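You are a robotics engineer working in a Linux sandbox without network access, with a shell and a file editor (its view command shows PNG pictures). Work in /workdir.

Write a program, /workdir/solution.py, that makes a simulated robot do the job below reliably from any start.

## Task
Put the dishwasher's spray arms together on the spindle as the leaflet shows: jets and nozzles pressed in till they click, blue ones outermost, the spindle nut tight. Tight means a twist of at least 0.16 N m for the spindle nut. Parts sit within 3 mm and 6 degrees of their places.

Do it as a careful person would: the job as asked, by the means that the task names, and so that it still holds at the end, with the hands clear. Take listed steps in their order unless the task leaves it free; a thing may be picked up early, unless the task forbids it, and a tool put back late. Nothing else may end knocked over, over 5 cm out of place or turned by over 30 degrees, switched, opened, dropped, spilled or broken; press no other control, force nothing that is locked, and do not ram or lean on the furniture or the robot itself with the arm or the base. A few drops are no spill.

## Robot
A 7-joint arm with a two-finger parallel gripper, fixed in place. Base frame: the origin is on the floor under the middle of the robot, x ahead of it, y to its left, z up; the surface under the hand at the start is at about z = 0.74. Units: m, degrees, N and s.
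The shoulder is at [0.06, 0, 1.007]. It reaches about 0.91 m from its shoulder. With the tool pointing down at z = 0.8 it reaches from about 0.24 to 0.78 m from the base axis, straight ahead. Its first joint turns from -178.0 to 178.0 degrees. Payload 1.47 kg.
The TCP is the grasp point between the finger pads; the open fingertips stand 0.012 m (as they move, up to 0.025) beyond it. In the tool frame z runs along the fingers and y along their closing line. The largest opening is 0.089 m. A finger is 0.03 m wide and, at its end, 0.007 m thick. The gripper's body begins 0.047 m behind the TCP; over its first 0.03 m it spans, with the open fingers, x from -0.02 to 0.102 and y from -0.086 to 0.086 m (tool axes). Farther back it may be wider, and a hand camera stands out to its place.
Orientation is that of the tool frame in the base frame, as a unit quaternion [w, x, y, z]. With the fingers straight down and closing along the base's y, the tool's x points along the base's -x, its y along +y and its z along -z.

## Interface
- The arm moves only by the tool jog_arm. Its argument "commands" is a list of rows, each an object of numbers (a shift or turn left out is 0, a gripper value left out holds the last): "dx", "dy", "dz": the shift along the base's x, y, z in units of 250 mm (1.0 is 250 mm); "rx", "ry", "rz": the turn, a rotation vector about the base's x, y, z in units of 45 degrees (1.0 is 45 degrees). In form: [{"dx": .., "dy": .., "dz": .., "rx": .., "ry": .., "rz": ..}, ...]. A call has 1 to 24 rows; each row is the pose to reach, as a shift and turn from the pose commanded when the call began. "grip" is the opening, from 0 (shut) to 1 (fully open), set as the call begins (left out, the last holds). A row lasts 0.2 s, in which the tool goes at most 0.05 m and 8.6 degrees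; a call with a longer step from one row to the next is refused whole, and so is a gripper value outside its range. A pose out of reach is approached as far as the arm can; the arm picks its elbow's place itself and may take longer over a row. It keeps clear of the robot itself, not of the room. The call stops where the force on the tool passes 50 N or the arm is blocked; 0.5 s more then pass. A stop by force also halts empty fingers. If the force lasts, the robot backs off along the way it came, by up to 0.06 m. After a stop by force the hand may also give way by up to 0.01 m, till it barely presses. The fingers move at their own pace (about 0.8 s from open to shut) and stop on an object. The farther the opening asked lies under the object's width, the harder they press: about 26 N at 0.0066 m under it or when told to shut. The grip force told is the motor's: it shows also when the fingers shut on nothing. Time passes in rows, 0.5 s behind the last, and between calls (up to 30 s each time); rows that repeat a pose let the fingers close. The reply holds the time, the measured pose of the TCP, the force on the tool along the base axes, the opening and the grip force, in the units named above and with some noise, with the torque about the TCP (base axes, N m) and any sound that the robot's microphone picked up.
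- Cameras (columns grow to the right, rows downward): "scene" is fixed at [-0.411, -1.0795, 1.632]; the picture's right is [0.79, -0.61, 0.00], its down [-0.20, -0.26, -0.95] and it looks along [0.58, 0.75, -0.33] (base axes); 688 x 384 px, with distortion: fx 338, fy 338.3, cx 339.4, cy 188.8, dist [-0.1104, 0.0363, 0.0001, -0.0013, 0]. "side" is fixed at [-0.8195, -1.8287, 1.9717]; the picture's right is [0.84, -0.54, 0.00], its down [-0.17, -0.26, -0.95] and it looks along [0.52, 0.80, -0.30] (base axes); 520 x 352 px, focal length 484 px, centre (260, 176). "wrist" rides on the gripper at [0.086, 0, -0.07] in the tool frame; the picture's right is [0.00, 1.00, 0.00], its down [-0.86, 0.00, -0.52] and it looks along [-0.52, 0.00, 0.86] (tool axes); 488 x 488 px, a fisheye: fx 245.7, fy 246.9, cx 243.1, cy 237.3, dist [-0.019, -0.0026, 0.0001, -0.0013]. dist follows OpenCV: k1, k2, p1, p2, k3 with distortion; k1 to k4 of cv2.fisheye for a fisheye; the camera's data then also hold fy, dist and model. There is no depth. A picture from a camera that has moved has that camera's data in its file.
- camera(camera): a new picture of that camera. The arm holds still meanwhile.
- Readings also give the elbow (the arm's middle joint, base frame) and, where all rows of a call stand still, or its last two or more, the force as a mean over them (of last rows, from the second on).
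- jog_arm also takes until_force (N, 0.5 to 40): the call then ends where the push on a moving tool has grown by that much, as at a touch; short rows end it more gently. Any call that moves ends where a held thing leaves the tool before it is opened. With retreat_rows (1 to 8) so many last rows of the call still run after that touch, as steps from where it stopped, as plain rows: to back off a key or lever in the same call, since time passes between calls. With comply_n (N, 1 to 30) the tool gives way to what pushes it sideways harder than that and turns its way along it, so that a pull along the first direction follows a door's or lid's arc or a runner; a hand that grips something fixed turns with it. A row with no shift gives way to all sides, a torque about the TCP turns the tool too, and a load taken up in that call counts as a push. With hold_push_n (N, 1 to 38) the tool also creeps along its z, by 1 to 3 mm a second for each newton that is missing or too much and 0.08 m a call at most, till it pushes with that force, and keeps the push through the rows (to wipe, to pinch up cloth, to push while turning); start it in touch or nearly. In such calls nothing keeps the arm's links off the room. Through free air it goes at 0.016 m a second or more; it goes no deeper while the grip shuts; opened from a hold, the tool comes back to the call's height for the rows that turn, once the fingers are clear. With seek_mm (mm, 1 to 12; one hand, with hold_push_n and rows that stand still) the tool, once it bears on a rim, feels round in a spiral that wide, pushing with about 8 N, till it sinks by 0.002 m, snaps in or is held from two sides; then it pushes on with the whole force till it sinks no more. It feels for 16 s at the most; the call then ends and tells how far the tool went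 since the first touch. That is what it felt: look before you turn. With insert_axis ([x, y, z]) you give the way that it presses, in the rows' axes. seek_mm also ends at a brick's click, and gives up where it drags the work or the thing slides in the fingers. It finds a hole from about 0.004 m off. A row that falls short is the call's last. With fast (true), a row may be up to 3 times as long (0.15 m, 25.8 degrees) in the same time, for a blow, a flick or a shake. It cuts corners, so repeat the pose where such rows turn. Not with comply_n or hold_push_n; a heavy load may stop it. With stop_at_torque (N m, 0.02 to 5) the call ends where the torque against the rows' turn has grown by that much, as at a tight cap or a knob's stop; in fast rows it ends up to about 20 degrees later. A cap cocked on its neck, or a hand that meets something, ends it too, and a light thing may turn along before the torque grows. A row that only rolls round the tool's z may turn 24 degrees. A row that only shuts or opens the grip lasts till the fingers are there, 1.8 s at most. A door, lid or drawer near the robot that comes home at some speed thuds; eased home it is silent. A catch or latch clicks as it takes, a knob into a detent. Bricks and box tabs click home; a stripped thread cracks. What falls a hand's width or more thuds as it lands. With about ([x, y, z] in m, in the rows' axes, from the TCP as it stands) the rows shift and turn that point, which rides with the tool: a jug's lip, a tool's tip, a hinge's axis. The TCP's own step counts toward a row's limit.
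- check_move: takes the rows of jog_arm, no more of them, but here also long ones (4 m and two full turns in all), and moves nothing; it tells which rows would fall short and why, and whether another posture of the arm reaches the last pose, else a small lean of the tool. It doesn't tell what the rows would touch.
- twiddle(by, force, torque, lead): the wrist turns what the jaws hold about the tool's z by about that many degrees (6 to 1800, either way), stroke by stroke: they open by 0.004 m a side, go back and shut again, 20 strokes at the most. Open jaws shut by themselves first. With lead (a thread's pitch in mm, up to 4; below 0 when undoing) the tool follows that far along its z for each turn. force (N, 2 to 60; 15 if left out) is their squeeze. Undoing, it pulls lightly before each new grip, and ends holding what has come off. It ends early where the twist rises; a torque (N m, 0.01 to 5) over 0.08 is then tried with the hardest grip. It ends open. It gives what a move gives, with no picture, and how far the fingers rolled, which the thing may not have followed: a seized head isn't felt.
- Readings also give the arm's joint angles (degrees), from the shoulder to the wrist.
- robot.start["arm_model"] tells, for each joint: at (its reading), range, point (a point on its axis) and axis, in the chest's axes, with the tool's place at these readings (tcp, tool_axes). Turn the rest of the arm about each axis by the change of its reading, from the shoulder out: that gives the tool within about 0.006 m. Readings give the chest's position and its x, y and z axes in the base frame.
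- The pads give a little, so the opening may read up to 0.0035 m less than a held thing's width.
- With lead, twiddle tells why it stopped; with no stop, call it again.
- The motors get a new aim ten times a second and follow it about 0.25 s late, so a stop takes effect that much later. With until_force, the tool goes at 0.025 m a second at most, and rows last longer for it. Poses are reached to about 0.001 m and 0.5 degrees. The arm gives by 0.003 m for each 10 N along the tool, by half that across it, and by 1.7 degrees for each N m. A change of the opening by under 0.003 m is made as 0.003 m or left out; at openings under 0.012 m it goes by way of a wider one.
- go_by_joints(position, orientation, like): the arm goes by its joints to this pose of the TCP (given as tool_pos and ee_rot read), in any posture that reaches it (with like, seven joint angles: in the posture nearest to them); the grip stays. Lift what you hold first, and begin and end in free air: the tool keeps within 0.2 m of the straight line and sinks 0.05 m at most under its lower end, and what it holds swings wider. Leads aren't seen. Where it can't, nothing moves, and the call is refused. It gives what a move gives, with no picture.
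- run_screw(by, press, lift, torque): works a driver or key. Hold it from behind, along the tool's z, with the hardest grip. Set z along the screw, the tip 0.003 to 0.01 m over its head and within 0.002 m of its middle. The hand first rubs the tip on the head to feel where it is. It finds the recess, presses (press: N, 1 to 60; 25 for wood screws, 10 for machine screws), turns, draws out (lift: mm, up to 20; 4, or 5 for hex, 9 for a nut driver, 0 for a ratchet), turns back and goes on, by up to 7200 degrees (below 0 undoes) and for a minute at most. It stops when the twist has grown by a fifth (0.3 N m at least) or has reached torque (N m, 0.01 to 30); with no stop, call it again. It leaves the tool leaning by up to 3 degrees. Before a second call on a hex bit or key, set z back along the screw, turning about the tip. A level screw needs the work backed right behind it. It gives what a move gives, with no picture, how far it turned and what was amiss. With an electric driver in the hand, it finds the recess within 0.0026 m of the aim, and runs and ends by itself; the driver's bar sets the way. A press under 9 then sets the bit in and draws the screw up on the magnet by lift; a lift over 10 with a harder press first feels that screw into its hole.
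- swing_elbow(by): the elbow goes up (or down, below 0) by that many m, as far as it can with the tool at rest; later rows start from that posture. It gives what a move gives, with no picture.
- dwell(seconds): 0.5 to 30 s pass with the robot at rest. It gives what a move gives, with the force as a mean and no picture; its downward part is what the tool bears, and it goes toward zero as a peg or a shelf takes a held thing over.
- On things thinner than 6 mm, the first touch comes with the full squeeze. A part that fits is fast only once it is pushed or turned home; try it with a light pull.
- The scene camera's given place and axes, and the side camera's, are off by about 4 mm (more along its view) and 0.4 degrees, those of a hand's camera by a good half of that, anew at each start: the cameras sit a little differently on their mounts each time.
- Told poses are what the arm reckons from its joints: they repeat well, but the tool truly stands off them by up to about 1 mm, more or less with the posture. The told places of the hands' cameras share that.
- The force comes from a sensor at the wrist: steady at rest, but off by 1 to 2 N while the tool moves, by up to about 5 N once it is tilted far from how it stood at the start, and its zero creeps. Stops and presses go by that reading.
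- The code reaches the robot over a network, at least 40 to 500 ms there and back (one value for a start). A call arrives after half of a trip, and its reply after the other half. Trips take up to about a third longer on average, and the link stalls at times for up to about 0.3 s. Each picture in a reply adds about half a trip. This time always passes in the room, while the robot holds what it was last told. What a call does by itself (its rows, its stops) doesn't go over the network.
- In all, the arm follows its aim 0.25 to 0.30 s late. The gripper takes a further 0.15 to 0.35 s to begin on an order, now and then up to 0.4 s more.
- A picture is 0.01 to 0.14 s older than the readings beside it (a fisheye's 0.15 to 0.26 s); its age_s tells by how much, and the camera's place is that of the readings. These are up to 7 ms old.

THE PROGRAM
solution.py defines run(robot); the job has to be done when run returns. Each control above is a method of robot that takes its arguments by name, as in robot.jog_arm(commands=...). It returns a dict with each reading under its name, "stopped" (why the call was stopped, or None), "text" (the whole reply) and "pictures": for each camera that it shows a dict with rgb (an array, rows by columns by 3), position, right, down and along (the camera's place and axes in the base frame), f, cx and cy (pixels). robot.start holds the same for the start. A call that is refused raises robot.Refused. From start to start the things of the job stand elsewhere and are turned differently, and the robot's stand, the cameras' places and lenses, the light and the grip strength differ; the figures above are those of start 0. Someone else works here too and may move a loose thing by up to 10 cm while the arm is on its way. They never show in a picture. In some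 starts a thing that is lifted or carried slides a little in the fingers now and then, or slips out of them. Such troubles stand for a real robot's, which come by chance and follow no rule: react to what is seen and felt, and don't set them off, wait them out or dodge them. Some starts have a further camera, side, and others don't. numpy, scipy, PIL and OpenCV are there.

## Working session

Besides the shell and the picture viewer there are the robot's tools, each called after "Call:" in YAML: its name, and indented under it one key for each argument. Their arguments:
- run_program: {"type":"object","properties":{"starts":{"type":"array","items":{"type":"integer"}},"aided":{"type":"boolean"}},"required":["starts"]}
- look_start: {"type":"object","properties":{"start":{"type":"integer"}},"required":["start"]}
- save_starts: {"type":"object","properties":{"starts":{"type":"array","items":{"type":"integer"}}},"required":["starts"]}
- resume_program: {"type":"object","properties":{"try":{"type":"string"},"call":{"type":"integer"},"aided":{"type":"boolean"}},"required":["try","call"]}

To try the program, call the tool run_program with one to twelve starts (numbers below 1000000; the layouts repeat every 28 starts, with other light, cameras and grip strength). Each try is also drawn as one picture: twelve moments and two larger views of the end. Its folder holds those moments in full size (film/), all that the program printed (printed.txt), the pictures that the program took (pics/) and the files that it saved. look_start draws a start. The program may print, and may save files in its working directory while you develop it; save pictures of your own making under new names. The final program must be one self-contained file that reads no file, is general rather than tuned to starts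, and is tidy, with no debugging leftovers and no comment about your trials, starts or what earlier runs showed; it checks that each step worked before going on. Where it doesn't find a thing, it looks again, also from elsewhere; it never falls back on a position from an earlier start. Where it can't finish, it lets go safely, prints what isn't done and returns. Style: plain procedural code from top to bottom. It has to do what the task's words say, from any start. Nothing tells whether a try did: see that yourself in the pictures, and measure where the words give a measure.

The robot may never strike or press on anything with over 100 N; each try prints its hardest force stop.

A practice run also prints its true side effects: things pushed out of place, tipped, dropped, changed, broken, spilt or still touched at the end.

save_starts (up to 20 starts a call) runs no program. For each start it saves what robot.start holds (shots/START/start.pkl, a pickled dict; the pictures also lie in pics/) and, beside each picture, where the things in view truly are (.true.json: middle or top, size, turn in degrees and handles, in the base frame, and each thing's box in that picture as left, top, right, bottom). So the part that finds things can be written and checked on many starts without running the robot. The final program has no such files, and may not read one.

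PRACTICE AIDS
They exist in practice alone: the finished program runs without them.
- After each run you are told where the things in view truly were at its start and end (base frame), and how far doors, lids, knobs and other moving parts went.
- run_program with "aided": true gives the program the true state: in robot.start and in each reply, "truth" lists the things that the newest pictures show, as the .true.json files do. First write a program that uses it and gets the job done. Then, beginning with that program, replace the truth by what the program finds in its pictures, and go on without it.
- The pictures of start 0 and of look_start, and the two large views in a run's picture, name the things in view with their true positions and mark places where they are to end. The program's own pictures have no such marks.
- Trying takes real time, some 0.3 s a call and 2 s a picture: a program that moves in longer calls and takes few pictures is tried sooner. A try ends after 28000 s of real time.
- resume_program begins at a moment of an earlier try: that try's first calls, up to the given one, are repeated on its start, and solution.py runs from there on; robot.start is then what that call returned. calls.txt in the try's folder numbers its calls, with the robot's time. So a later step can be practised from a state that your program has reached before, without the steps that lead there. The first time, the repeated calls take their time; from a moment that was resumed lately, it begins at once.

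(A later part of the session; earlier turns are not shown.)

Call:
run_program:
  starts: [23,12,14,15,17,19,20,21,22,24,25,27]
  aided: true

```text
start 23: the program ran to its end; ended at 942 s after 453 calls; force stops 0; side effects: none; picture: runs/032_start23/film.png
truly, at the start (base frame, m): bearing ring middle [0.646, -0.311, 0.745], turned -175.0 degrees; wide wash arm middle [0.433, 0.105, 0.752], turned 3.0 degrees; spacer sleeve middle [0.607, -0.251, 0.752], turned 14.0 degrees; narrow rinse arm middle [0.745, -0.106, 0.749], turned 103.0 degrees; blue drive jet middle [0.593, 0.345, 0.749], turned 175.0 degrees; grey wash jet middle [0.593, -0.115, 0.749], turned 91.0 degrees; grey wash jet middle [0.432, 0.164, 0.749], turned 67.0 degrees; grey wash jet middle [0.542, 0.306, 0.749], turned -111.0 degrees; blue drive jet middle [0.754, 0.124, 0.749], turned 62.0 degrees; brass rinse nozzle middle [0.866, 0.184, 0.747], turned 67.0 degrees; brass rinse nozzle middle [0.709, 0.355, 0.747], turned -69.0 degrees; brass rinse nozzle middle [0.453, 0.212, 0.747], turned -168.0 degrees; brass rinse nozzle middle [0.594, 0.028, 0.747], turned -118.0 degrees; spindle nut middle [0.634, -0.373, 0.749], turned -138.0 degrees
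truly, at the end (base frame, m): bearing ring middle [0.65, -0.056, 0.78], turned -135.0 degrees; wide wash arm middle [0.65, -0.055, 0.797], turned -91.0 degrees; spacer sleeve middle [0.65, -0.055, 0.821], turned 39.0 degrees; narrow rinse arm middle [0.65, -0.055, 0.842], turned 60.0 degrees; blue drive jet middle [0.652, 0.095, 0.805], turned 172.0 degrees; grey wash jet middle [0.649, -0.155, 0.805], turned -155.0 degrees; grey wash jet middle [0.651, 0.045, 0.805], turned -165.0 degrees; grey wash jet middle [0.651, -0.005, 0.805], turned 148.0 degrees; grey wash jet middle [0.65, -0.105, 0.805], turned 164.0 degrees; blue drive jet middle [0.649, -0.205, 0.805], turned -126.0 degrees; brass rinse nozzle middle [0.713, 0.054, 0.849], turned 97.0 degrees; brass rinse nozzle middle [0.62, -0.107, 0.849], turned 136.0 degrees; brass rinse nozzle middle [0.68, -0.003, 0.849], turned 134.0 degrees; brass rinse nozzle middle [0.587, -0.163, 0.849], turned -71.0 degrees; spindle nut middle [0.65, -0.055, 0.861], turned -110.0 degrees; spray arm leaflet middle [0.914, -0.055, 0.873], turned -90.0 degrees

start 12: the program ran to its end; ended at 1013 s after 477 calls; force stops 0; side effects: none; picture: runs/032_start12/film.png
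truly, at the start (base frame, m): bearing ring middle [0.455, -0.332, 0.745], turned -78.0 degrees; wide wash arm middle [0.535, -0.105, 0.752], turned -90.0 degrees; spacer sleeve middle [0.53, -0.448, 0.752], turned -62.0 degrees; narrow rinse arm middle [0.646, -0.351, 0.749], turned 92.0 degrees; blue drive jet middle [0.688, 0.024, 0.749], turned 8.0 degrees; grey wash jet middle [0.701, 0.072, 0.749], turned -143.0 degrees; grey wash jet middle [0.709, -0.019, 0.749], turned -105.0 degrees; grey wash jet middle [0.411, -0.062, 0.749], turned 61.0 degrees; grey wash jet middle [0.692, -0.156, 0.749], turned 74.0 degrees; blue drive jet middle [0.472, -0.173, 0.749], turned 95.0 degrees; brass rinse nozzle middle [0.449, 0.153, 0.747], turned 139.0 degrees; spindle nut middle [0.59, -0.187, 0.749], turned 82.0 degrees
truly, at the end (base frame, m): bearing ring middle [0.65, -0.105, 0.78], turned -41.0 degrees; wide wash arm middle [0.65, -0.105, 0.797], turned -90.0 degrees; spacer sleeve middle [0.65, -0.105, 0.821], turned -33.0 degrees; narrow rinse arm middle [0.65, -0.105, 0.842], turned 60.0 degrees; blue drive jet middle [0.649, -0.255, 0.805], turned -170.0 degrees; grey wash jet middle [0.65, -0.005, 0.805], turned -166.0 degrees; grey wash jet middle [0.649, -0.205, 0.805], turned -157.0 degrees; grey wash jet middle [0.65, -0.155, 0.805], turned -177.0 degrees; grey wash jet middle [0.65, -0.055, 0.805], turned 172.0 degrees; blue drive jet middle [0.651, 0.045, 0.805], turned -161.0 degrees; brass rinse nozzle middle [0.62, -0.157, 0.849], turned 106.0 degrees; brass rinse nozzle middle [0.68, -0.053, 0.849], turned 177.0 degrees; brass rinse nozzle middle [0.587, -0.213, 0.849], turned -107.0 degrees; brass rinse nozzle middle [0.713, 0.004, 0.849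], turned 106.0 degrees; spindle nut middle [0.65, -0.105, 0.861], turned 117.0 degrees; spray arm leaflet middle [0.867, -0.088, 0.873], turned -96.0 degrees

start 14: the program ran to its end; ended at 632 s after 380 calls; force stops 0; side effects: none; picture: runs/032_start14/film.png
truly, at the start (base frame, m): bearing ring middle [0.718, -0.196, 0.745], turned -137.0 degrees; wide wash arm middle [0.461, -0.262, 0.752], turned -97.0 degrees; spacer sleeve middle [0.628, -0.255, 0.752], turned -60.0 degrees; narrow rinse arm middle [0.81, -0.105, 0.749], turned -90.0 degrees; blue drive jet middle [0.611, 0.299, 0.749], turned 14.0 degrees; grey wash jet middle [0.603, -0.012, 0.749], turned -14.0 degrees; grey wash jet middle [0.663, 0.061, 0.749], turned 43.0 degrees; grey wash jet middle [0.564, 0.154, 0.749], turned 76.0 degrees; blue drive jet middle [0.511, 0.035, 0.749], turned -175.0 degrees; brass rinse nozzle middle [0.564, 0.018, 0.747], turned -161.0 degrees; brass rinse nozzle middle [0.524, 0.196, 0.747], turned -154.0 degrees; spindle nut middle [0.625, -0.36, 0.749], turned -1.0 degrees
truly, at the end (base frame, m): bearing ring middle [0.699, -0.105, 0.78], turned -101.0 degrees; wide wash arm middle [0.7, -0.105, 0.797], turned -91.0 degrees; spacer sleeve middle [0.628, -0.255, 0.752], turned -60.0 degrees; narrow rinse arm middle [0.81, -0.105, 0.749], turned -90.0 degrees; blue drive jet middle [0.611, 0.299, 0.749], turned 14.0 degrees; grey wash jet middle [0.806, 0.345, 0.749], turned 0.0 degrees; grey wash jet middle [0.701, -0.005, 0.805], turned -168.0 degrees; grey wash jet middle [0.699, -0.155, 0.805], turned -148.0 degrees; grey wash jet middle [0.701, -0.055, 0.805], turned -138.0 degrees; blue drive jet middle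 [0.511, 0.035, 0.749], turned -175.0 degrees; brass rinse nozzle middle [0.564, 0.018, 0.747], turned -161.0 degrees; brass rinse nozzle middle [0.563, -0.125, 0.748], turned -30.0 degrees; brass rinse nozzle middle [0.524, 0.196, 0.747], turned -154.0 degrees; brass rinse nozzle middle [0.48, 0.1, 0.748], turned 90.0 degrees; spindle nut middle [0.625, -0.36, 0.749], turned -1.0 degrees
grey jet: the grey jet is no longer where it was
grey jet: no grey jet is to be seen
grey jet: the hand cannot get at the grey jet
grey jet: no grey jet is to be seen
grey jet: the hand cannot get at the grey jet
grey jet: no grey jet is to be seen
grey jet: the hand cannot get at the grey jet
grey jet: the hand cannot get at the grey jet
not done: grey jet, blue jet, blue jet, spacer, narrow arm, nozzle, nozzle, nozzle, nozzle, nut

start 15: the program ran to its end; ended at 1133 s after 555 calls; force stops 0; side effects: none; picture: runs/032_start15/film.png
truly, at the start (base frame, m): bearing ring middle [0.692, -0.274, 0.745], turned 93.0 degrees; wide wash arm middle [0.451, -0.166, 0.752], turned -97.0 degrees; spacer sleeve middle [0.538, -0.256, 0.752], turned -138.0 degrees; narrow rinse arm middle [0.763, -0.183, 0.749], turned 83.0 degrees; blue drive jet middle [0.603, 0.012, 0.749], turned -167.0 degrees; grey wash jet middle [0.701, -0.16, 0.751], turned -39.0 degrees; grey wash jet middle [0.648, -0.026, 0.749], turned -42.0 degrees; blue drive jet middle [0.589, -0.235, 0.749], turned 159.0 degrees; brass rinse nozzle middle [0.562, -0.19, 0.747], turned -58.0 degrees; brass rinse nozzle middle [0.48, 0.118, 0.747], turned 60.0 degrees; brass rinse nozzle middle [0.613, -0.088, 0.747], turned 95.0 degrees; brass rinse nozzle middle [0.494, 0.06, 0.747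], turned -102.0 degrees; spindle nut middle [0.704, -0.484, 0.749], turned -87.0 degrees
truly, at the end (base frame, m): bearing ring middle [0.65, -0.155, 0.78], turned 125.0 degrees; wide wash arm middle [0.65, -0.155, 0.797], turned -90.0 degrees; spacer sleeve middle [0.538, -0.256, 0.752], turned -138.0 degrees; narrow rinse arm middle [0.46, -0.176, 0.749], turned 90.0 degrees; blue drive jet middle [0.603, 0.012, 0.749], turned -167.0 degrees; grey wash jet middle [0.701, -0.16, 0.751], turned -39.0 degrees; grey wash jet middle [0.65, -0.205, 0.805], turned -178.0 degrees; grey wash jet middle [0.65, -0.105, 0.805], turned 150.0 degrees; grey wash jet middle [0.651, -0.055, 0.805], turned 172.0 degrees; blue drive jet middle [0.589, -0.235, 0.749], turned 159.0 degrees; brass rinse nozzle middle [0.562, -0.19, 0.747], turned -58.0 degrees; brass rinse nozzle middle [0.48, 0.118, 0.747], turned 60.0 degrees; brass rinse nozzle middle [0.613, -0.088, 0.747], turned 95.0 degrees; brass rinse nozzle middle [0.494, 0.06, 0.747], turned -102.0 degrees; spindle nut middle [0.704, -0.484, 0.749], turned -87.0 degrees; red knob middle [0.55, 0.335, 0.754], turned -90.0 degrees
grey jet: the hand cannot get at the grey jet
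grey jet: the hand cannot get at the grey jet
grey jet: the hand cannot get at the grey jet
grey jet: the hand cannot get at the grey jet
grey jet: the hand cannot get at the grey jet
grey jet: the hand cannot get at the grey jet
grey jet: the hand cannot get at the grey jet
grey jet: the hand cannot get at the grey jet
not done: grey jet, blue jet, blue jet, spacer, narrow arm, nozzle, nozzle, nozzle, nozzle, nut

start 17: the program ran to its end; ended at 1034 s after 508 calls; force stops 0; side effects: none; picture: runs/032_start17/film.png
truly, at the start (base frame, m): bearing ring middle [0.547, -0.215, 0.745], turned -31.0 degrees; wide wash arm middle [0.438, -0.027, 0.752], turned 179.0 degrees; spacer sleeve middle [0.459, -0.101, 0.752], turned -118.0 degrees; narrow rinse arm middle [0.723, -0.112, 0.749], turned 65.0 degrees; blue drive jet middle [0.592, -0.088, 0.749], turned 104.0 degrees; grey wash jet middle [0.608, 0.267, 0.749], turned -22.0 degrees; grey wash jet middle [0.651, 0.281, 0.749], turned 108.0 degrees; grey wash jet middle [0.52, 0.041, 0.749], turned -69.0 degrees; blue drive jet middle [0.527, -0.157, 0.749], turned 25.0 degrees; brass rinse nozzle middle [0.592, 0.068, 0.747], turned -84.0 degrees; brass rinse nozzle middle [0.585, 0.233, 0.747], turned -1.0 degrees; spindle nut middle [0.571, -0.391, 0.749], turned -153.0 degrees
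truly, at the end (base frame, m): bearing ring middle [0.65, -0.106, 0.78], turned 5.0 degrees; wide wash arm middle [0.65, -0.105, 0.797], turned 90.0 degrees; narrow rinse arm middle [0.65, -0.104, 0.842], turned 60.0 degrees; blue drive jet middle [0.649, -0.255, 0.805], turned -107.0 degrees; grey wash jet middle [0.649, -0.155, 0.805], turned -156.0 degrees; grey wash jet middle [0.651, -0.005, 0.805], turned 164.0 degrees; grey wash jet middle [0.649, -0.205, 0.805], turned 178.0 degrees; grey wash jet middle [0.65, -0.055, 0.805], turned -166.0 degrees; blue drive jet middle [0.651, 0.045, 0.805], turned -163.0 degrees; brass rinse nozzle middle [0.68, -0.052, 0.849], turned 109.0 degrees; brass rinse nozzle middle [0.62, -0.157, 0.849], turned 135.0 degrees; brass rinse nozzle middle [0.589, -0.213, 0.849], turned -52.0 degrees; brass rinse nozzle middle [0.712, 0.004, 0.849], turned -39.0 degrees; spindle nut middle [0.65, -0.105, 0.861], turned -112.0 degrees; spray arm leaflet middle [0.914, -0.105, 0.873], turned -90.0 degrees
grey jet: the grey jet is no longer where it was

start 19: the program ran to its end; ended at 1134 s after 490 calls; force stops 0; side effects: none; picture: runs/032_start19/film.png
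truly, at the start (base frame, m): bearing ring middle [0.771, -0.288, 0.745], turned -25.0 degrees; wide wash arm middle [0.533, -0.077, 0.752], turned -90.0 degrees; spacer sleeve middle [0.689, -0.192, 0.752], turned 170.0 degrees; narrow rinse arm middle [0.775, 0.012, 0.749], turned -95.0 degrees; blue drive jet middle [0.558, 0.201, 0.749], turned -173.0 degrees; grey wash jet middle [0.424, 0.041, 0.749], turned 27.0 degrees; grey wash jet middle [0.719, 0.095, 0.749], turned 156.0 degrees; grey wash jet middle [0.549, 0.142, 0.749], turned -117.0 degrees; blue drive jet middle [0.58, 0.084, 0.749], turned -37.0 degrees; brass rinse nozzle middle [0.421, 0.14, 0.747], turned 46.0 degrees; brass rinse nozzle middle [0.737, 0.373, 0.747], turned -17.0 degrees; brass rinse nozzle middle [0.385, 0.093, 0.747], turned -45.0 degrees; spindle nut middle [0.659, -0.118, 0.749], turned 91.0 degrees
truly, at the end (base frame, m): bearing ring middle [0.651, -0.005, 0.78], turned 34.0 degrees; wide wash arm middle [0.65, -0.005, 0.797], turned -90.0 degrees; spacer sleeve middle [0.65, -0.005, 0.821], turned -175.0 degrees; narrow rinse arm middle [0.65, -0.005, 0.842], turned -120.0 degrees; blue drive jet middle [0.65, 0.145, 0.805], turned -59.0 degrees; grey wash jet middle [0.65, 0.095, 0.805], turned -149.0 degrees; grey wash jet middle [0.65, -0.105, 0.805], turned 157.0 degrees; grey wash jet middle [0.65, -0.055, 0.805], turned -167.0 degrees; grey wash jet middle [0.65, 0.045, 0.805], turned -180.0 degrees; blue drive jet middle [0.65, -0.155, 0.805], turned -103.0 degrees; brass rinse nozzle middle [0.681, 0.047, 0.849], turned 136.0 degrees; brass rinse nozzle middle [0.587, -0.113, 0.849], turned -89.0 degrees; brass rinse nozzle middle [0.62, -0.057, 0.849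], turned 164.0 degrees; brass rinse nozzle middle [0.713, 0.103, 0.849], turned 110.0 degrees; spindle nut middle [0.65, -0.005, 0.861], turned 121.0 degrees; spray arm leaflet middle [0.914, -0.005, 0.873], turned -90.0 degrees
blue jet: the blue jet is no longer where it was

start 20: the program ran to its end; ended at 1033 s after 497 calls; force stops 0; side effects: none; picture: runs/032_start20/film.png
truly, at the start (base frame, m): bearing ring middle [0.683, -0.37, 0.745], turned -170.0 degrees; wide wash arm middle [0.443, -0.178, 0.752], turned 57.0 degrees; spacer sleeve middle [0.651, -0.27, 0.752], turned -109.0 degrees; narrow rinse arm middle [0.75, -0.014, 0.749], turned -81.0 degrees; blue drive jet middle [0.396, 0.085, 0.749], turned 138.0 degrees; grey wash jet middle [0.603, 0.119, 0.749], turned 82.0 degrees; grey wash jet middle [0.451, 0.214, 0.749], turned -51.0 degrees; grey wash jet middle [0.681, 0.151, 0.749], turned -104.0 degrees; grey wash jet middle [0.542, 0.049, 0.749], turned 95.0 degrees; blue drive jet middle [0.709, 0.39, 0.749], turned -69.0 degrees; brass rinse nozzle middle [0.588, 0.052, 0.747], turned 179.0 degrees; brass rinse nozzle middle [0.516, 0.25, 0.747], turned 161.0 degrees; brass rinse nozzle middle [0.526, 0.111, 0.747], turned 162.0 degrees; brass rinse nozzle middle [0.761, 0.376, 0.747], turned 70.0 degrees; spindle nut middle [0.637, -0.089, 0.749], turned 137.0 degrees
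truly, at the end (base frame, m): bearing ring middle [0.651, -0.005, 0.78], turned -110.0 degrees; wide wash arm middle [0.65, -0.005, 0.797], turned 90.0 degrees; spacer sleeve middle [0.65, -0.005, 0.821], turned -79.0 degrees; narrow rinse arm middle [0.65, -0.004, 0.842], turned -119.0 degrees; blue drive jet middle [0.651, 0.145, 0.805], turned 178.0 degrees; grey wash jet middle [0.65, -0.105, 0.805], turned -147.0 degrees; grey wash jet middle [0.65, 0.045, 0.805], turned 178.0 degrees; grey wash jet middle [0.651, 0.095, 0.805], turned 162.0 degrees; grey wash jet middle [0.65, -0.055, 0.805], turned -169.0 degrees; blue drive jet middle [0.65, -0.155, 0.805], turned -166.0 degrees; brass rinse nozzle middle [0.711, 0.105, 0.849], turned 82.0 degrees; brass rinse nozzle middle [0.621, -0.057, 0.849], turned 142.0 degrees; brass rinse nozzle middle [0.68, 0.048, 0.849], turned 139.0 degrees; brass rinse nozzle middle [0.589, -0.114, 0.849], turned -130.0 degrees; spindle nut middle [0.65, -0.005, 0.861], turned 136.0 degrees; spray arm leaflet middle [0.91, 0.0, 0.873], turned -88.0 degrees

start 21: the program ran to its end; ended at 1684 s after 973 calls; force stops 0; side effects: none; picture: runs/032_start21/film.png
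truly, at the start (base frame, m): bearing ring middle [0.445, -0.389, 0.745], turned -172.0 degrees; wide wash arm middle [0.514, -0.191, 0.752], turned -91.0 degrees; spacer sleeve middle [0.627, -0.358, 0.752], turned 150.0 degrees; narrow rinse arm middle [0.74, -0.12, 0.749], turned -88.0 degrees; blue drive jet middle [0.511, 0.193, 0.749], turned -36.0 degrees; grey wash jet middle [0.59, -0.007, 0.749], turned -163.0 degrees; grey wash jet middle [0.465, 0.041, 0.749], turned 96.0 degrees; grey wash jet middle [0.796, 0.191, 0.749], turned 43.0 degrees; grey wash jet middle [0.507, 0.141, 0.749], turned 53.0 degrees; blue drive jet middle [0.644, 0.258, 0.749], turned 100.0 degrees; brass rinse nozzle middle [0.419, -0.121, 0.747], turned 177.0 degrees; brass rinse nozzle middle [0.578, -0.108, 0.747], turned 93.0 degrees; brass rinse nozzle middle [0.66, -0.02, 0.747], turned -101.0 degrees; brass rinse nozzle middle [0.67, 0.051, 0.747], turned 67.0 degrees; spindle nut middle [0.589, -0.269, 0.749], turned -137.0 degrees
truly, at the end (base frame, m): bearing ring middle [0.65, -0.156, 0.78], turned -126.0 degrees; wide wash arm middle [0.65, -0.155, 0.797], turned -5.0 degrees; narrow rinse arm middle [0.649, -0.155, 0.842], turned -36.0 degrees; blue drive jet middle [0.799, -0.17, 0.805], turned -30.0 degrees; grey wash jet middle [0.55, -0.146, 0.805], turned -101.0 degrees; grey wash jet middle [0.699, -0.16, 0.805], turned -68.0 degrees; grey wash jet middle [0.749, -0.165, 0.805], turned -97.0 degrees; grey wash jet middle [0.6, -0.15, 0.805], turned -151.0 degrees; blue drive jet middle [0.5, -0.141, 0.805], turned -81.0 degrees; brass rinse nozzle middle [0.698, -0.19, 0.849], turned -130.0 degrees; brass rinse nozzle middle [0.548, -0.081, 0.849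], turned -143.0 degrees; brass rinse nozzle middle [0.601, -0.12, 0.849], turned -144.0 degrees; brass rinse nozzle middle [0.751, -0.228, 0.848], turned -161.0 degrees; spindle nut middle [0.65, -0.155, 0.861], turned -103.0 degrees; spray arm leaflet middle [0.899, -0.061, 0.873], turned -87.0 degrees
blue jet: the blue jet does not click
blue jet: no blue jet is to be seen
blue jet: the blue jet does not click
blue jet: the blue jet does not click
blue jet: the blue jet does not click
blue jet: the blue jet does not click
nozzle: the hand cannot turn the wide arm
nut: the hand cannot turn the wide arm
nut: the hand cannot turn the wide arm

start 22: the program ran to its end; ended at 945 s after 489 calls; force stops 0; side effects: none; picture: runs/032_start22/film.png
truly, at the start (base frame, m): bearing ring middle [0.464, -0.217, 0.745], turned -53.0 degrees; wide wash arm middle [0.536, -0.09, 0.752], turned -91.0 degrees; spacer sleeve middle [0.645, -0.283, 0.752], turned 1.0 degrees; narrow rinse arm middle [0.721, -0.164, 0.749], turned -92.0 degrees; blue drive jet middle [0.465, -0.057, 0.749], turned 93.0 degrees; grey wash jet middle [0.526, 0.256, 0.749], turned -8.0 degrees; grey wash jet middle [0.79, 0.19, 0.749], turned -43.0 degrees; grey wash jet middle [0.601, -0.073, 0.749], turned -118.0 degrees; grey wash jet middle [0.679, 0.265, 0.749], turned 162.0 degrees; blue drive jet middle [0.653, 0.037, 0.749], turned 159.0 degrees; brass rinse nozzle middle [0.426, 0.161, 0.747], turned -142.0 degrees; brass rinse nozzle middle [0.481, -0.133, 0.747], turned -86.0 degrees; brass rinse nozzle middle [0.673, -0.013, 0.747], turned -136.0 degrees; brass rinse nozzle middle [0.395, -0.084, 0.747], turned -150.0 degrees; spindle nut middle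 [0.645, -0.354, 0.749], turned 140.0 degrees; red knob middle [0.55, 0.385, 0.754], turned -90.0 degrees
truly, at the end (base frame, m): bearing ring middle [0.65, -0.105, 0.78], turned -16.0 degrees; wide wash arm middle [0.65, -0.105, 0.797], turned -90.0 degrees; spacer sleeve middle [0.65, -0.105, 0.821], turned 37.0 degrees; narrow rinse arm middle [0.65, -0.104, 0.842], turned -119.0 degrees; blue drive jet middle [0.651, 0.045, 0.805], turned -155.0 degrees; grey wash jet middle [0.65, -0.155, 0.805], turned -163.0 degrees; grey wash jet middle [0.65, -0.055, 0.805], turned 145.0 degrees; grey wash jet middle [0.649, -0.205, 0.805], turned -157.0 degrees; grey wash jet middle [0.651, -0.005, 0.805], turned 163.0 degrees; blue drive jet middle [0.649, -0.255, 0.805], turned -161.0 degrees; brass rinse nozzle middle [0.621, -0.157, 0.849], turned 109.0 degrees; brass rinse nozzle middle [0.68, -0.052, 0.849], turned 161.0 degrees; brass rinse nozzle middle [0.711, 0.005, 0.849], turned 135.0 degrees; brass rinse nozzle middle [0.589, -0.214, 0.849], turned -107.0 degrees; spindle nut middle [0.65, -0.105, 0.861], turned 161.0 degrees; spray arm leaflet middle [0.895, -0.11, 0.873], turned -88.0 degrees
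nozzle: the nozzle is no longer where it was

start 24: the program ran to its end; ended at 945 s after 422 calls; force stops 0; side effects: none; picture: runs/032_start24/film.png
truly, at the start (base frame, m): bearing ring middle [0.467, -0.416, 0.745], turned -154.0 degrees; wide wash arm middle [0.429, -0.262, 0.752], turned -5.0 degrees; spacer sleeve middle [0.426, -0.18, 0.752], turned -12.0 degrees; narrow rinse arm middle [0.719, -0.217, 0.749], turned -115.0 degrees; blue drive jet middle [0.651, -0.003, 0.749], turned 39.0 degrees; grey wash jet middle [0.536, -0.156, 0.749], turned -30.0 degrees; grey wash jet middle [0.418, -0.086, 0.749], turned -94.0 degrees; grey wash jet middle [0.473, 0.185, 0.749], turned -126.0 degrees; grey wash jet middle [0.725, 0.007, 0.749], turned -125.0 degrees; blue drive jet middle [0.604, -0.068, 0.749], turned 28.0 degrees; brass rinse nozzle middle [0.66, 0.2, 0.747], turned 109.0 degrees; brass rinse nozzle middle [0.42, -0.031, 0.747], turned -131.0 degrees; brass rinse nozzle middle [0.554, -0.101, 0.747], turned 22.0 degrees; brass rinse nozzle middle [0.443, 0.086, 0.747], turned -100.0 degrees; spindle nut middle [0.717, -0.412, 0.749], turned -24.0 degrees
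truly, at the end (base frame, m): bearing ring middle [0.65, -0.155, 0.78], turned -107.0 degrees; wide wash arm middle [0.65, -0.155, 0.797], turned 90.0 degrees; spacer sleeve middle [0.65, -0.155, 0.821], turned 2.0 degrees; narrow rinse arm middle [0.65, -0.155, 0.842], turned -120.0 degrees; blue drive jet middle [0.649, -0.005, 0.805], turned -143.0 degrees; grey wash jet middle [0.65, -0.205, 0.805], turned -152.0 degrees; grey wash jet middle [0.649, -0.055, 0.805], turned 161.0 degrees; grey wash jet middle [0.65, -0.105, 0.805], turned 154.0 degrees; grey wash jet middle [0.651, -0.255, 0.805], turned -170.0 degrees; blue drive jet middle [0.651, -0.305, 0.805], turned -174.0 degrees; brass rinse nozzle middle [0.588, -0.264, 0.849], turned -111.0 degrees; brass rinse nozzle middle [0.712, -0.046, 0.849], turned 99.0 degrees; brass rinse nozzle middle [0.68, -0.103, 0.849], turned 143.0 degrees; brass rinse nozzle middle [0.62, -0.207, 0.849], turned 146.0 degrees; spindle nut middle [0.65, -0.155, 0.861], turned -7.0 degrees; spray arm leaflet middle [0.914, -0.136, 0.873], turned -90.0 degrees

start 25: the program ran to its end; ended at 1074 s after 593 calls; force stops 0; side effects: none; picture: runs/032_start25/film.png
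truly, at the start (base frame, m): bearing ring middle [0.726, -0.446, 0.745], turned -50.0 degrees; wide wash arm middle [0.489, 0.087, 0.752], turned 0.0 degrees; spacer sleeve middle [0.506, -0.32, 0.752], turned -65.0 degrees; narrow rinse arm middle [0.718, -0.159, 0.749], turned -104.0 degrees; blue drive jet middle [0.779, 0.15, 0.749], turned -67.0 degrees; grey wash jet middle [0.509, 0.172, 0.749], turned 131.0 degrees; grey wash jet middle [0.475, 0.283, 0.749], turned -6.0 degrees; grey wash jet middle [0.515, -0.009, 0.749], turned -96.0 degrees; grey wash jet middle [0.756, 0.059, 0.749], turned -173.0 degrees; blue drive jet middle [0.483, -0.157, 0.749], turned -38.0 degrees; brass rinse nozzle middle [0.556, -0.02, 0.747], turned -12.0 degrees; brass rinse nozzle middle [0.677, 0.347, 0.747], turned -71.0 degrees; brass rinse nozzle middle [0.446, 0.213, 0.747], turned -76.0 degrees; spindle nut middle [0.571, -0.271, 0.749], turned 16.0 degrees; red knob middle [0.55, 0.435, 0.754], turned -90.0 degrees
truly, at the end (base frame, m): bearing ring middle [0.651, -0.056, 0.78], turned 26.0 degrees; wide wash arm middle [0.65, -0.055, 0.797], turned -90.0 degrees; spacer sleeve middle [0.65, -0.056, 0.821], turned -26.0 degrees; narrow rinse arm middle [0.65, -0.055, 0.842], turned -121.0 degrees; blue drive jet middle [0.65, -0.205, 0.805], turned -167.0 degrees; grey wash jet middle [0.65, 0.045, 0.805], turned 157.0 degrees; grey wash jet middle [0.65, -0.005, 0.805], turned 152.0 degrees; grey wash jet middle [0.65, -0.155, 0.805], turned -136.0 degrees; blue drive jet middle [0.65, 0.095, 0.805], turned -164.0 degrees; brass rinse nozzle middle [0.62, -0.106, 0.852], turned 116.0 degrees; brass rinse nozzle middle [0.616, 0.429, 0.748], turned 89.0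 degrees; brass rinse nozzle middle [0.714, 0.053, 0.843], turned 96.0 degrees; brass rinse nozzle middle [0.681, -0.003, 0.846], turned 165.0 degrees; spindle nut middle [0.571, -0.271, 0.749], turned 16.0 degrees
nozzle: the nozzle is no longer where it was
nozzle: no nozzle is to be seen
nozzle: no nozzle is to be seen
nozzle: no nozzle is to be seen
nozzle: no nozzle is to be seen
nozzle: no nozzle is to be seen
nozzle: no nozzle is to be seen
nozzle: no nozzle is to be seen
not done: nozzle, nut

start 27: the program ran to its end; ended at 1900 s after 871 calls; force stops 0; side effects: none; picture: runs/032_start27/film.png
truly, at the start (base frame, m): bearing ring middle [0.685, -0.288, 0.745], turned -172.0 degrees; wide wash arm middle [0.449, -0.115, 0.752], turned -113.0 degrees; spacer sleeve middle [0.627, -0.102, 0.752], turned 112.0 degrees; narrow rinse arm middle [0.748, -0.03, 0.749], turned -90.0 degrees; grey wash jet middle [0.588, 0.006, 0.749], turned -143.0 degrees; grey wash jet middle [0.626, 0.321, 0.749], turned 33.0 degrees; blue drive jet middle [0.468, 0.14, 0.749], turned -9.0 degrees; brass rinse nozzle middle [0.591, 0.125, 0.747], turned 158.0 degrees; brass rinse nozzle middle [0.575, 0.399, 0.747], turned -14.0 degrees; brass rinse nozzle middle [0.649, 0.128, 0.747], turned -163.0 degrees; spindle nut middle [0.615, -0.178, 0.749], turned 34.0 degrees
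truly, at the end (base frame, m): bearing ring middle [0.65, -0.005, 0.78], turned -109.0 degrees; wide wash arm middle [0.65, -0.006, 0.797], turned -12.0 degrees; spacer sleeve middle [0.65, -0.006, 0.821], turned -151.0 degrees; narrow rinse arm middle [0.65, -0.006, 0.842], turned -42.0 degrees; blue drive jet middle [0.797, -0.037, 0.805], turned -88.0 degrees; grey wash jet middle [0.748, -0.027, 0.805], turned -67.0 degrees; grey wash jet middle [0.699, -0.016, 0.805], turned -153.0 degrees; grey wash jet middle [0.552, 0.015, 0.805], turned -65.0 degrees; grey wash jet middle [0.601, 0.005, 0.805], turned -148.0 degrees; blue drive jet middle [0.503, 0.026, 0.805], turned -122.0 degrees; brass rinse nozzle middle [0.557, 0.078, 0.848], turned -179.0 degrees; brass rinse nozzle middle [0.743, -0.089, 0.849], turned -172.0 degrees; brass rinse nozzle middle [0.605, 0.034, 0.849], turned -176.0 degrees; brass rinse nozzle middle [0.695, -0.046, 0.849], turned 177.0 degrees; spindle nut middle [0.65, -0.005, 0.861], turned 69.0 degrees; spray arm leaflet middle [0.902, 0.01, 0.873], turned -87.0 degrees
nozzle: the nozzle does not click
nozzle: something has been put in the way
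nozzle: the held thing left the tool; the commanded pose is now the measured one
nut: the hand cannot turn the wide arm
nut: the hand cannot turn the wide arm
```

```bash
cd /workdir; grep -n "STEP\|TAKE\|PRINT\|grey jet \[" runs/032_start14/log.txt | cut -c1-170 | head -90
```

```text
40:    grey jet [ 95. 350.   9.] Rz 0.00 m 1.65
42:    grey jet [-37. 166.   9.] Rz -0.02 m 1.62
43:    grey jet [-96.  94.   9.] Rz -0.02 m 1.59
45:    grey jet [-135.  260.    9.] Rz -0.01 m 1.45
46:    STEP ('ring', None, None)
47:    TAKE ring [ 718.98 -196.67  745.01] axis [0. 0. 1.] tool [ 0.62  0.   -0.79] total 3.33 False
72:    STEP ('wide arm', None, None)
73:    TAKE nozzle [673.14  -9.77 747.15] axis [-0.76 -0.65 -0.02] tool [-0. -0. -1.] total 0.06 False
93:    TAKE nozzle [770.15  44.   747.63] axis [-1.    0.04 -0.02] tool [ 0. -0. -1.] total 0.09 False
113:    TAKE grey jet [662.19  59.53 748.85] axis [-0.74 -0.67 -0.02] tool [-0. -0. -1.] total 0.17 False
126:    held grey jet [0.68 0.78 0.29 0.3  0.21 0.3  0.3  0.19 0.31 0.24 0.13 0.07 0.33 0.57 0.4  0.33 0.37 0.33 0.2  0.37] [-0.03  0.17  0.04] [ 0.    0.15 -0.29] at [-6
131:    TAKE grey jet [565.13 154.11 749.06] axis [-0.23 -0.97 -0.01] tool [ 0.  0. -1.] total 0.76 True
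145:    held grey jet [0.43 0.44 0.35 0.29 0.21 0.35 0.31 0.21 0.48 0.46 0.49 0.46 0.46 0.45 0.4  0.47 0.47 0.4  0.46 0.45] [-0.14 -0.34 -0.09] [-0.5  -0.    0.48] at [10
150:    TAKE wide arm [ 461.76 -261.83  739.64] axis [0. 0. 1.] tool [-0.05 -0.42 -0.91] total 0.64 False
173:    STEP ('grey jet', 'wide arm', array([0.05, 0.  , 0.02]))
174:    TAKE grey jet [460.02 174.59 750.02] axis [-0. -1. -0.] tool [-0. -0. -1.] total 2.32 False
180:    TAKE grey jet [454.63 175.54 748.94] axis [-0.25 -0.97 -0.  ] tool [-0. -0. -1.] total 2.44 False
194:    held grey jet [0.79 0.78 0.22 0.29 0.28 0.28 0.31 0.23 0.26 0.17 0.22 0.21 0.78 0.75 0.36 0.33 0.3  0.32 0.27 0.27] [-0.15 -0.06 -0.12] [ 0.    0.06 -0.13] at [-1
204:    STEP ('grey jet', 'wide arm', array([-0.05,  0.  ,  0.02]))
205:    TAKE grey jet [440.01  -5.08 750.1 ] axis [-0.86 -0.5  -0.  ] tool [ 0.08  0.04 -1.  ] total 3.43 False
223:    held grey jet [0.76 0.75 0.77 0.38 0.31 0.28 0.28 0.28 0.2  0.2  0.24 0.26 0.78 0.45 0.33 0.42 0.3  0.27 0.24 0.23] [-0.47 -0.11 -0.49] [-0.02  0.46 -0.26] at [-1
234:    STEP ('grey jet', 'wide arm', array([0.1 , 0.  , 0.02]))
235:    TAKE grey jet [602.68 -12.96 748.94] axis [-0.97  0.25 -0.02] tool [-0.  0. -1.] total 3.39 False
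258:    held grey jet [0.75 0.74 0.33 0.31 0.25 0.45 0.32 0.34 0.32 0.19 0.29 0.26 0.75 0.72 0.39 0.39 0.36 0.33 0.33 0.31] [ 0.03 -0.02  0.1 ] [ 0.    0.48 -0.02] at [-1
268:    STEP ('grey jet', 'wide arm', array([-0.1 ,  0.  ,  0.02]))
269:    TAKE grey jet [795.12 244.76 749.11] axis [ 0.26 -0.97  0.  ] tool [ 0.2   0.05 -0.98] total 11.73 False
283:    PRINT grey jet: the grey jet is no longer where it was
317:    STEP ('grey jet', 'wide arm', array([-0.1 ,  0.  ,  0.02]))
323:    PRINT grey jet: no grey jet is to be seen
360:    grey jet [107. 450.   9.] Rz 0.01 m 1.36
361:    STEP ('grey jet', 'wide arm', array([-0.1 ,  0.  ,  0.02]))
362:    PRINT grey jet: the hand cannot get at the grey jet
397:    STEP ('grey jet', 'wide arm', array([-0.1 ,  0.  ,  0.02]))
403:    PRINT grey jet: no grey jet is to be seen
440:    grey jet [107. 450.   9.] Rz 0.01 m 1.33
441:    STEP ('grey jet', 'wide arm', array([-0.1 ,  0.  ,  0.02]))
442:    PRINT grey jet: the hand cannot get at the grey jet
477:    STEP ('grey jet', 'wide arm', array([-0.1 ,  0.  ,  0.02]))
483:    PRINT grey jet: no grey jet is to be seen
520:    grey jet [107. 450.   9.] Rz -0.01 m 1.35
521:    STEP ('grey jet', 'wide arm', array([-0.1 ,  0.  ,  0.02]))
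522:    PRINT grey jet: the hand cannot get at the grey jet
557:    grey jet [108. 446.  12.] Rz -1.00 m 1.02
558:    STEP ('grey jet', 'wide arm', array([-0.1 ,  0.  ,  0.02]))
559:    PRINT grey jet: the hand cannot get at the grey jet
560:    PRINT not done: grey jet, blue jet, blue jet, spacer, narrow arm, nozzle, nozzle, nozzle, nozzle, nut
```

```bash
cd /workdir; grep -n "STEP\|TAKE\|PRINT\|grey jet \[" runs/032_start15/log.txt | cut -c1-170 | head -70
```

```text
35:    grey jet [106. 350.   9.] Rz 0.02 m 1.67
38:    grey jet [170. 327.   9.] Rz 0.02 m 1.63
44:    grey jet [ -2. 129.   9.] Rz -0.01 m 1.55
45:    grey jet [51. -6.  9.] Rz 0.01 m 1.17
46:    STEP ('ring', None, None)
47:    TAKE ring [ 693.4  -273.83  745.18] axis [0. 0. 1.] tool [ 0.62  0.   -0.79] total 3.01 False
71:    STEP ('wide arm', None, None)
72:    TAKE grey jet [649.66 -26.52 749.17] axis [-0.74  0.67 -0.01] tool [-0.  0. -1.] total 0.10 False
86:    held grey jet [0.81 0.8  0.37 0.23 0.23 0.37 0.22 0.22 0.28 0.23 0.23 0.14 0.79 0.82 0.45 0.37 0.34 0.31 0.24 0.27] [-0.03  0.04 -0.01] [ 0.   -0.13 -0.17] at [-6.
91:    TAKE wide arm [ 451.91 -166.19  740.45] axis [0. 0. 1.] tool [ 0.05 -0.43 -0.9 ] total 2.26 False
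114:    STEP ('grey jet', 'wide arm', array([0.05, 0.  , 0.02]))
115:    TAKE grey jet [480.99 203.96 749.93] axis [-0.86  0.5  -0.02] tool [-0.  0. -1.] total 2.34 False
131:    held grey jet [0.81 0.82 0.27 0.33 0.3  0.33 0.22 0.3  0.31 0.33 0.24 0.29 0.81 0.58 0.4  0.44 0.38 0.39 0.37 0.3 ] [-0.17  0.01 -0.14] [ 0.    0.27 -0.05] at [-1
142:    STEP ('grey jet', 'wide arm', array([-0.05,  0.  ,  0.02]))
143:    TAKE grey jet [ 702.69 -161.46  749.23] axis [0.96 0.26 0.01] tool [ 0.  0. -1.] total 5.83 False
155:    TAKE grey jet [756.89 194.1  749.25] axis [-0.21  0.98  0.02] tool [ 0.1   0.02 -0.99] total 3.49 False
180:    held grey jet [0.79 0.79 0.37 0.3  0.34 0.2  0.25 0.23 0.38 0.29 0.25 0.21 0.8  0.76 0.36 0.37 0.38 0.41 0.32 0.39] [-0.06  0.1  -0.01] [ 0.    0.18 -0.12] at [-1
190:    STEP ('grey jet', 'wide arm', array([0.1 , 0.  , 0.02]))
191:    TAKE grey jet [ 702.69 -161.46  749.23] axis [0.96 0.26 0.01] tool [-0.03  0.1  -0.99] total 4.75 False
199:    TAKE grey jet [ 702.47 -160.29  748.93] axis [ 0.99  0.12 -0.01] tool [-0.02  0.21 -0.98] total 7.01 False
211:    TAKE grey jet [ 703.61 -159.76  748.89] axis [ 1.    0.07 -0.02] tool [ 0.19  0.22 -0.96] total 8.99 False
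228:    TAKE grey jet [821.37 170.73 749.43] axis [-0.82 -0.57  0.02] tool [ 0.35  0.24 -0.91] total 0.71 False
244:    held grey jet [0.73 0.74 0.76 0.58 0.54 0.76 0.58 0.54 0.41 0.32 0.27 0.28 0.7  0.6  0.55 0.52 0.55 0.38 0.38 0.4 ] [ 0.17 -0.09  0.17] [ 0.17 -0.03 -0.35] at [-4
249:    TAKE grey jet [480.69 204.45 748.55] axis [-0.86 -0.51  0.01] tool [-0. -0. -1.] total 4.29 False
268:    held grey jet [0.8  0.82 0.25 0.27 0.36 0.36 0.19 0.28 0.39 0.27 0.25 0.18 0.82 0.78 0.39 0.33 0.41 0.3  0.33 0.32] [-0.12 -0.07 -0.12] [ 0.    0.73 -0.13] at [-1
278:    STEP ('grey jet', 'wide arm', array([-0.1 ,  0.  ,  0.02]))
285:    PRINT grey jet: the hand cannot get at the grey jet
319:    grey jet [51. -6.  9.] Rz 0.01 m 1.20
320:    STEP ('grey jet', 'wide arm', array([-0.1 ,  0.  ,  0.02]))
321:    TAKE grey jet [ 702.2  -161.63  749.16] axis [0.96 0.29 0.01] tool [-0.11  0.07 -0.99] total 7.92 False
332:    TAKE grey jet [ 702.2  -161.63  749.16] axis [0.96 0.29 0.01] tool [-0.14  0.17 -0.97] total 10.91 False
351:    PRINT grey jet: the hand cannot get at the grey jet
390:    grey jet [55. -5. 12.] Rz -1.00 m 1.18
391:    STEP ('grey jet', 'wide arm', array([-0.1 ,  0.  ,  0.02]))
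392:    TAKE grey jet [ 706.61 -161.19  751.96] axis [ 0. -0. -1.] tool [-0.09  0.   -1.  ] total 0.54 False
404:    TAKE narrow arm [ 764.56 -182.38  740.33] axis [0. 0. 1.] tool [ 0.1  -0.01 -0.99] total 1.01 False
424:    PRINT grey jet: the hand cannot get at the grey jet
459:    grey jet [51. -6.  9.] Rz 0.01 m 1.19
460:    STEP ('grey jet', 'wide arm', array([-0.1 ,  0.  ,  0.02]))
461:    TAKE grey jet [ 702.14 -161.38  749.15] axis [0.95 0.3  0.01] tool [-0.11  0.07 -0.99] total 8.08 False
473:    TAKE grey jet [ 702.14 -161.38  749.15] axis [0.95 0.3  0.01] tool [-0.14  0.17 -0.97] total 11.11 False
492:    PRINT grey jet: the hand cannot get at the grey jet
531:    grey jet [55. -7.  9.] Rz 0.01 m 1.06
532:    STEP ('grey jet', 'wide arm', array([-0.1 ,  0.  ,  0.02]))
533:    TAKE grey jet [ 705.97 -163.24  749.03] axis [-0.02  1.    0.01] tool [-0.09 -0.   -1.  ] total 0.71 False
544:    TAKE grey jet [ 705.97 -163.24  749.03] axis [-0.02  1.    0.01] tool [ 0.08  0.21 -0.97] total 7.18 False
554:    TAKE grey jet [ 705.97 -163.24  749.03] axis [-0.02  1.    0.01] tool [-0.    0.21 -0.98] total 9.09 False
566:    PRINT grey jet: the hand cannot get at the grey jet
601:    grey jet [51. -6.  9.] Rz 0.02 m 1.15
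602:    STEP ('grey jet', 'wide arm', array([-0.1 ,  0.  ,  0.02]))
603:    TAKE grey jet [ 702.04 -161.49  749.2 ] axis [0.96 0.28 0.02] tool [-0.11  0.08 -0.99] total 7.67 False
615:    TAKE grey jet [ 702.04 -161.49  749.2 ] axis [0.96 0.28 0.02] tool [-0.03  0.1  -0.99] total 5.62 False
621:    TAKE grey jet [ 702.81 -159.9   748.88] axis [ 1.    0.01 -0.02] tool [ 0.   -0.1  -0.99] total 7.42 False
632:    TAKE grey jet [ 702.81 -159.9   748.88] axis [ 1.    0.01 -0.02] tool [ 0.17  0.21 -0.96] total 7.49 False
642:    PRINT grey jet: the hand cannot get at the grey jet
684:    grey jet [55. -5. 12.] Rz -1.00 m 1.18
685:    STEP ('grey jet', 'wide arm', array([-0.1 ,  0.  ,  0.02]))
686:    TAKE grey jet [ 706.13 -161.07  751.94] axis [ 0. -0. -1.] tool [-0.09  0.   -1.  ] total 0.60 False
698:    PRINT grey jet: the hand cannot get at the grey jet
735:    grey jet [51. -6.  9.] Rz 0.02 m 1.17
736:    STEP ('grey jet', 'wide arm', array([-0.1 ,  0.  ,  0.02]))
737:    TAKE grey jet [ 701.9  -161.64  749.2 ] axis [0.96 0.28 0.02] tool [-0.11  0.08 -0.99] total 7.97 False
748:    TAKE grey jet [ 701.9  -161.64  749.2 ] axis [0.96 0.28 0.02] tool [-0.14  0.17 -0.97] total 10.39 False
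767:    PRINT grey jet: the hand cannot get at the grey jet
768:    PRINT not done: grey jet, blue jet, blue jet, spacer, narrow arm, nozzle, nozzle, nozzle, nozzle, nut
```

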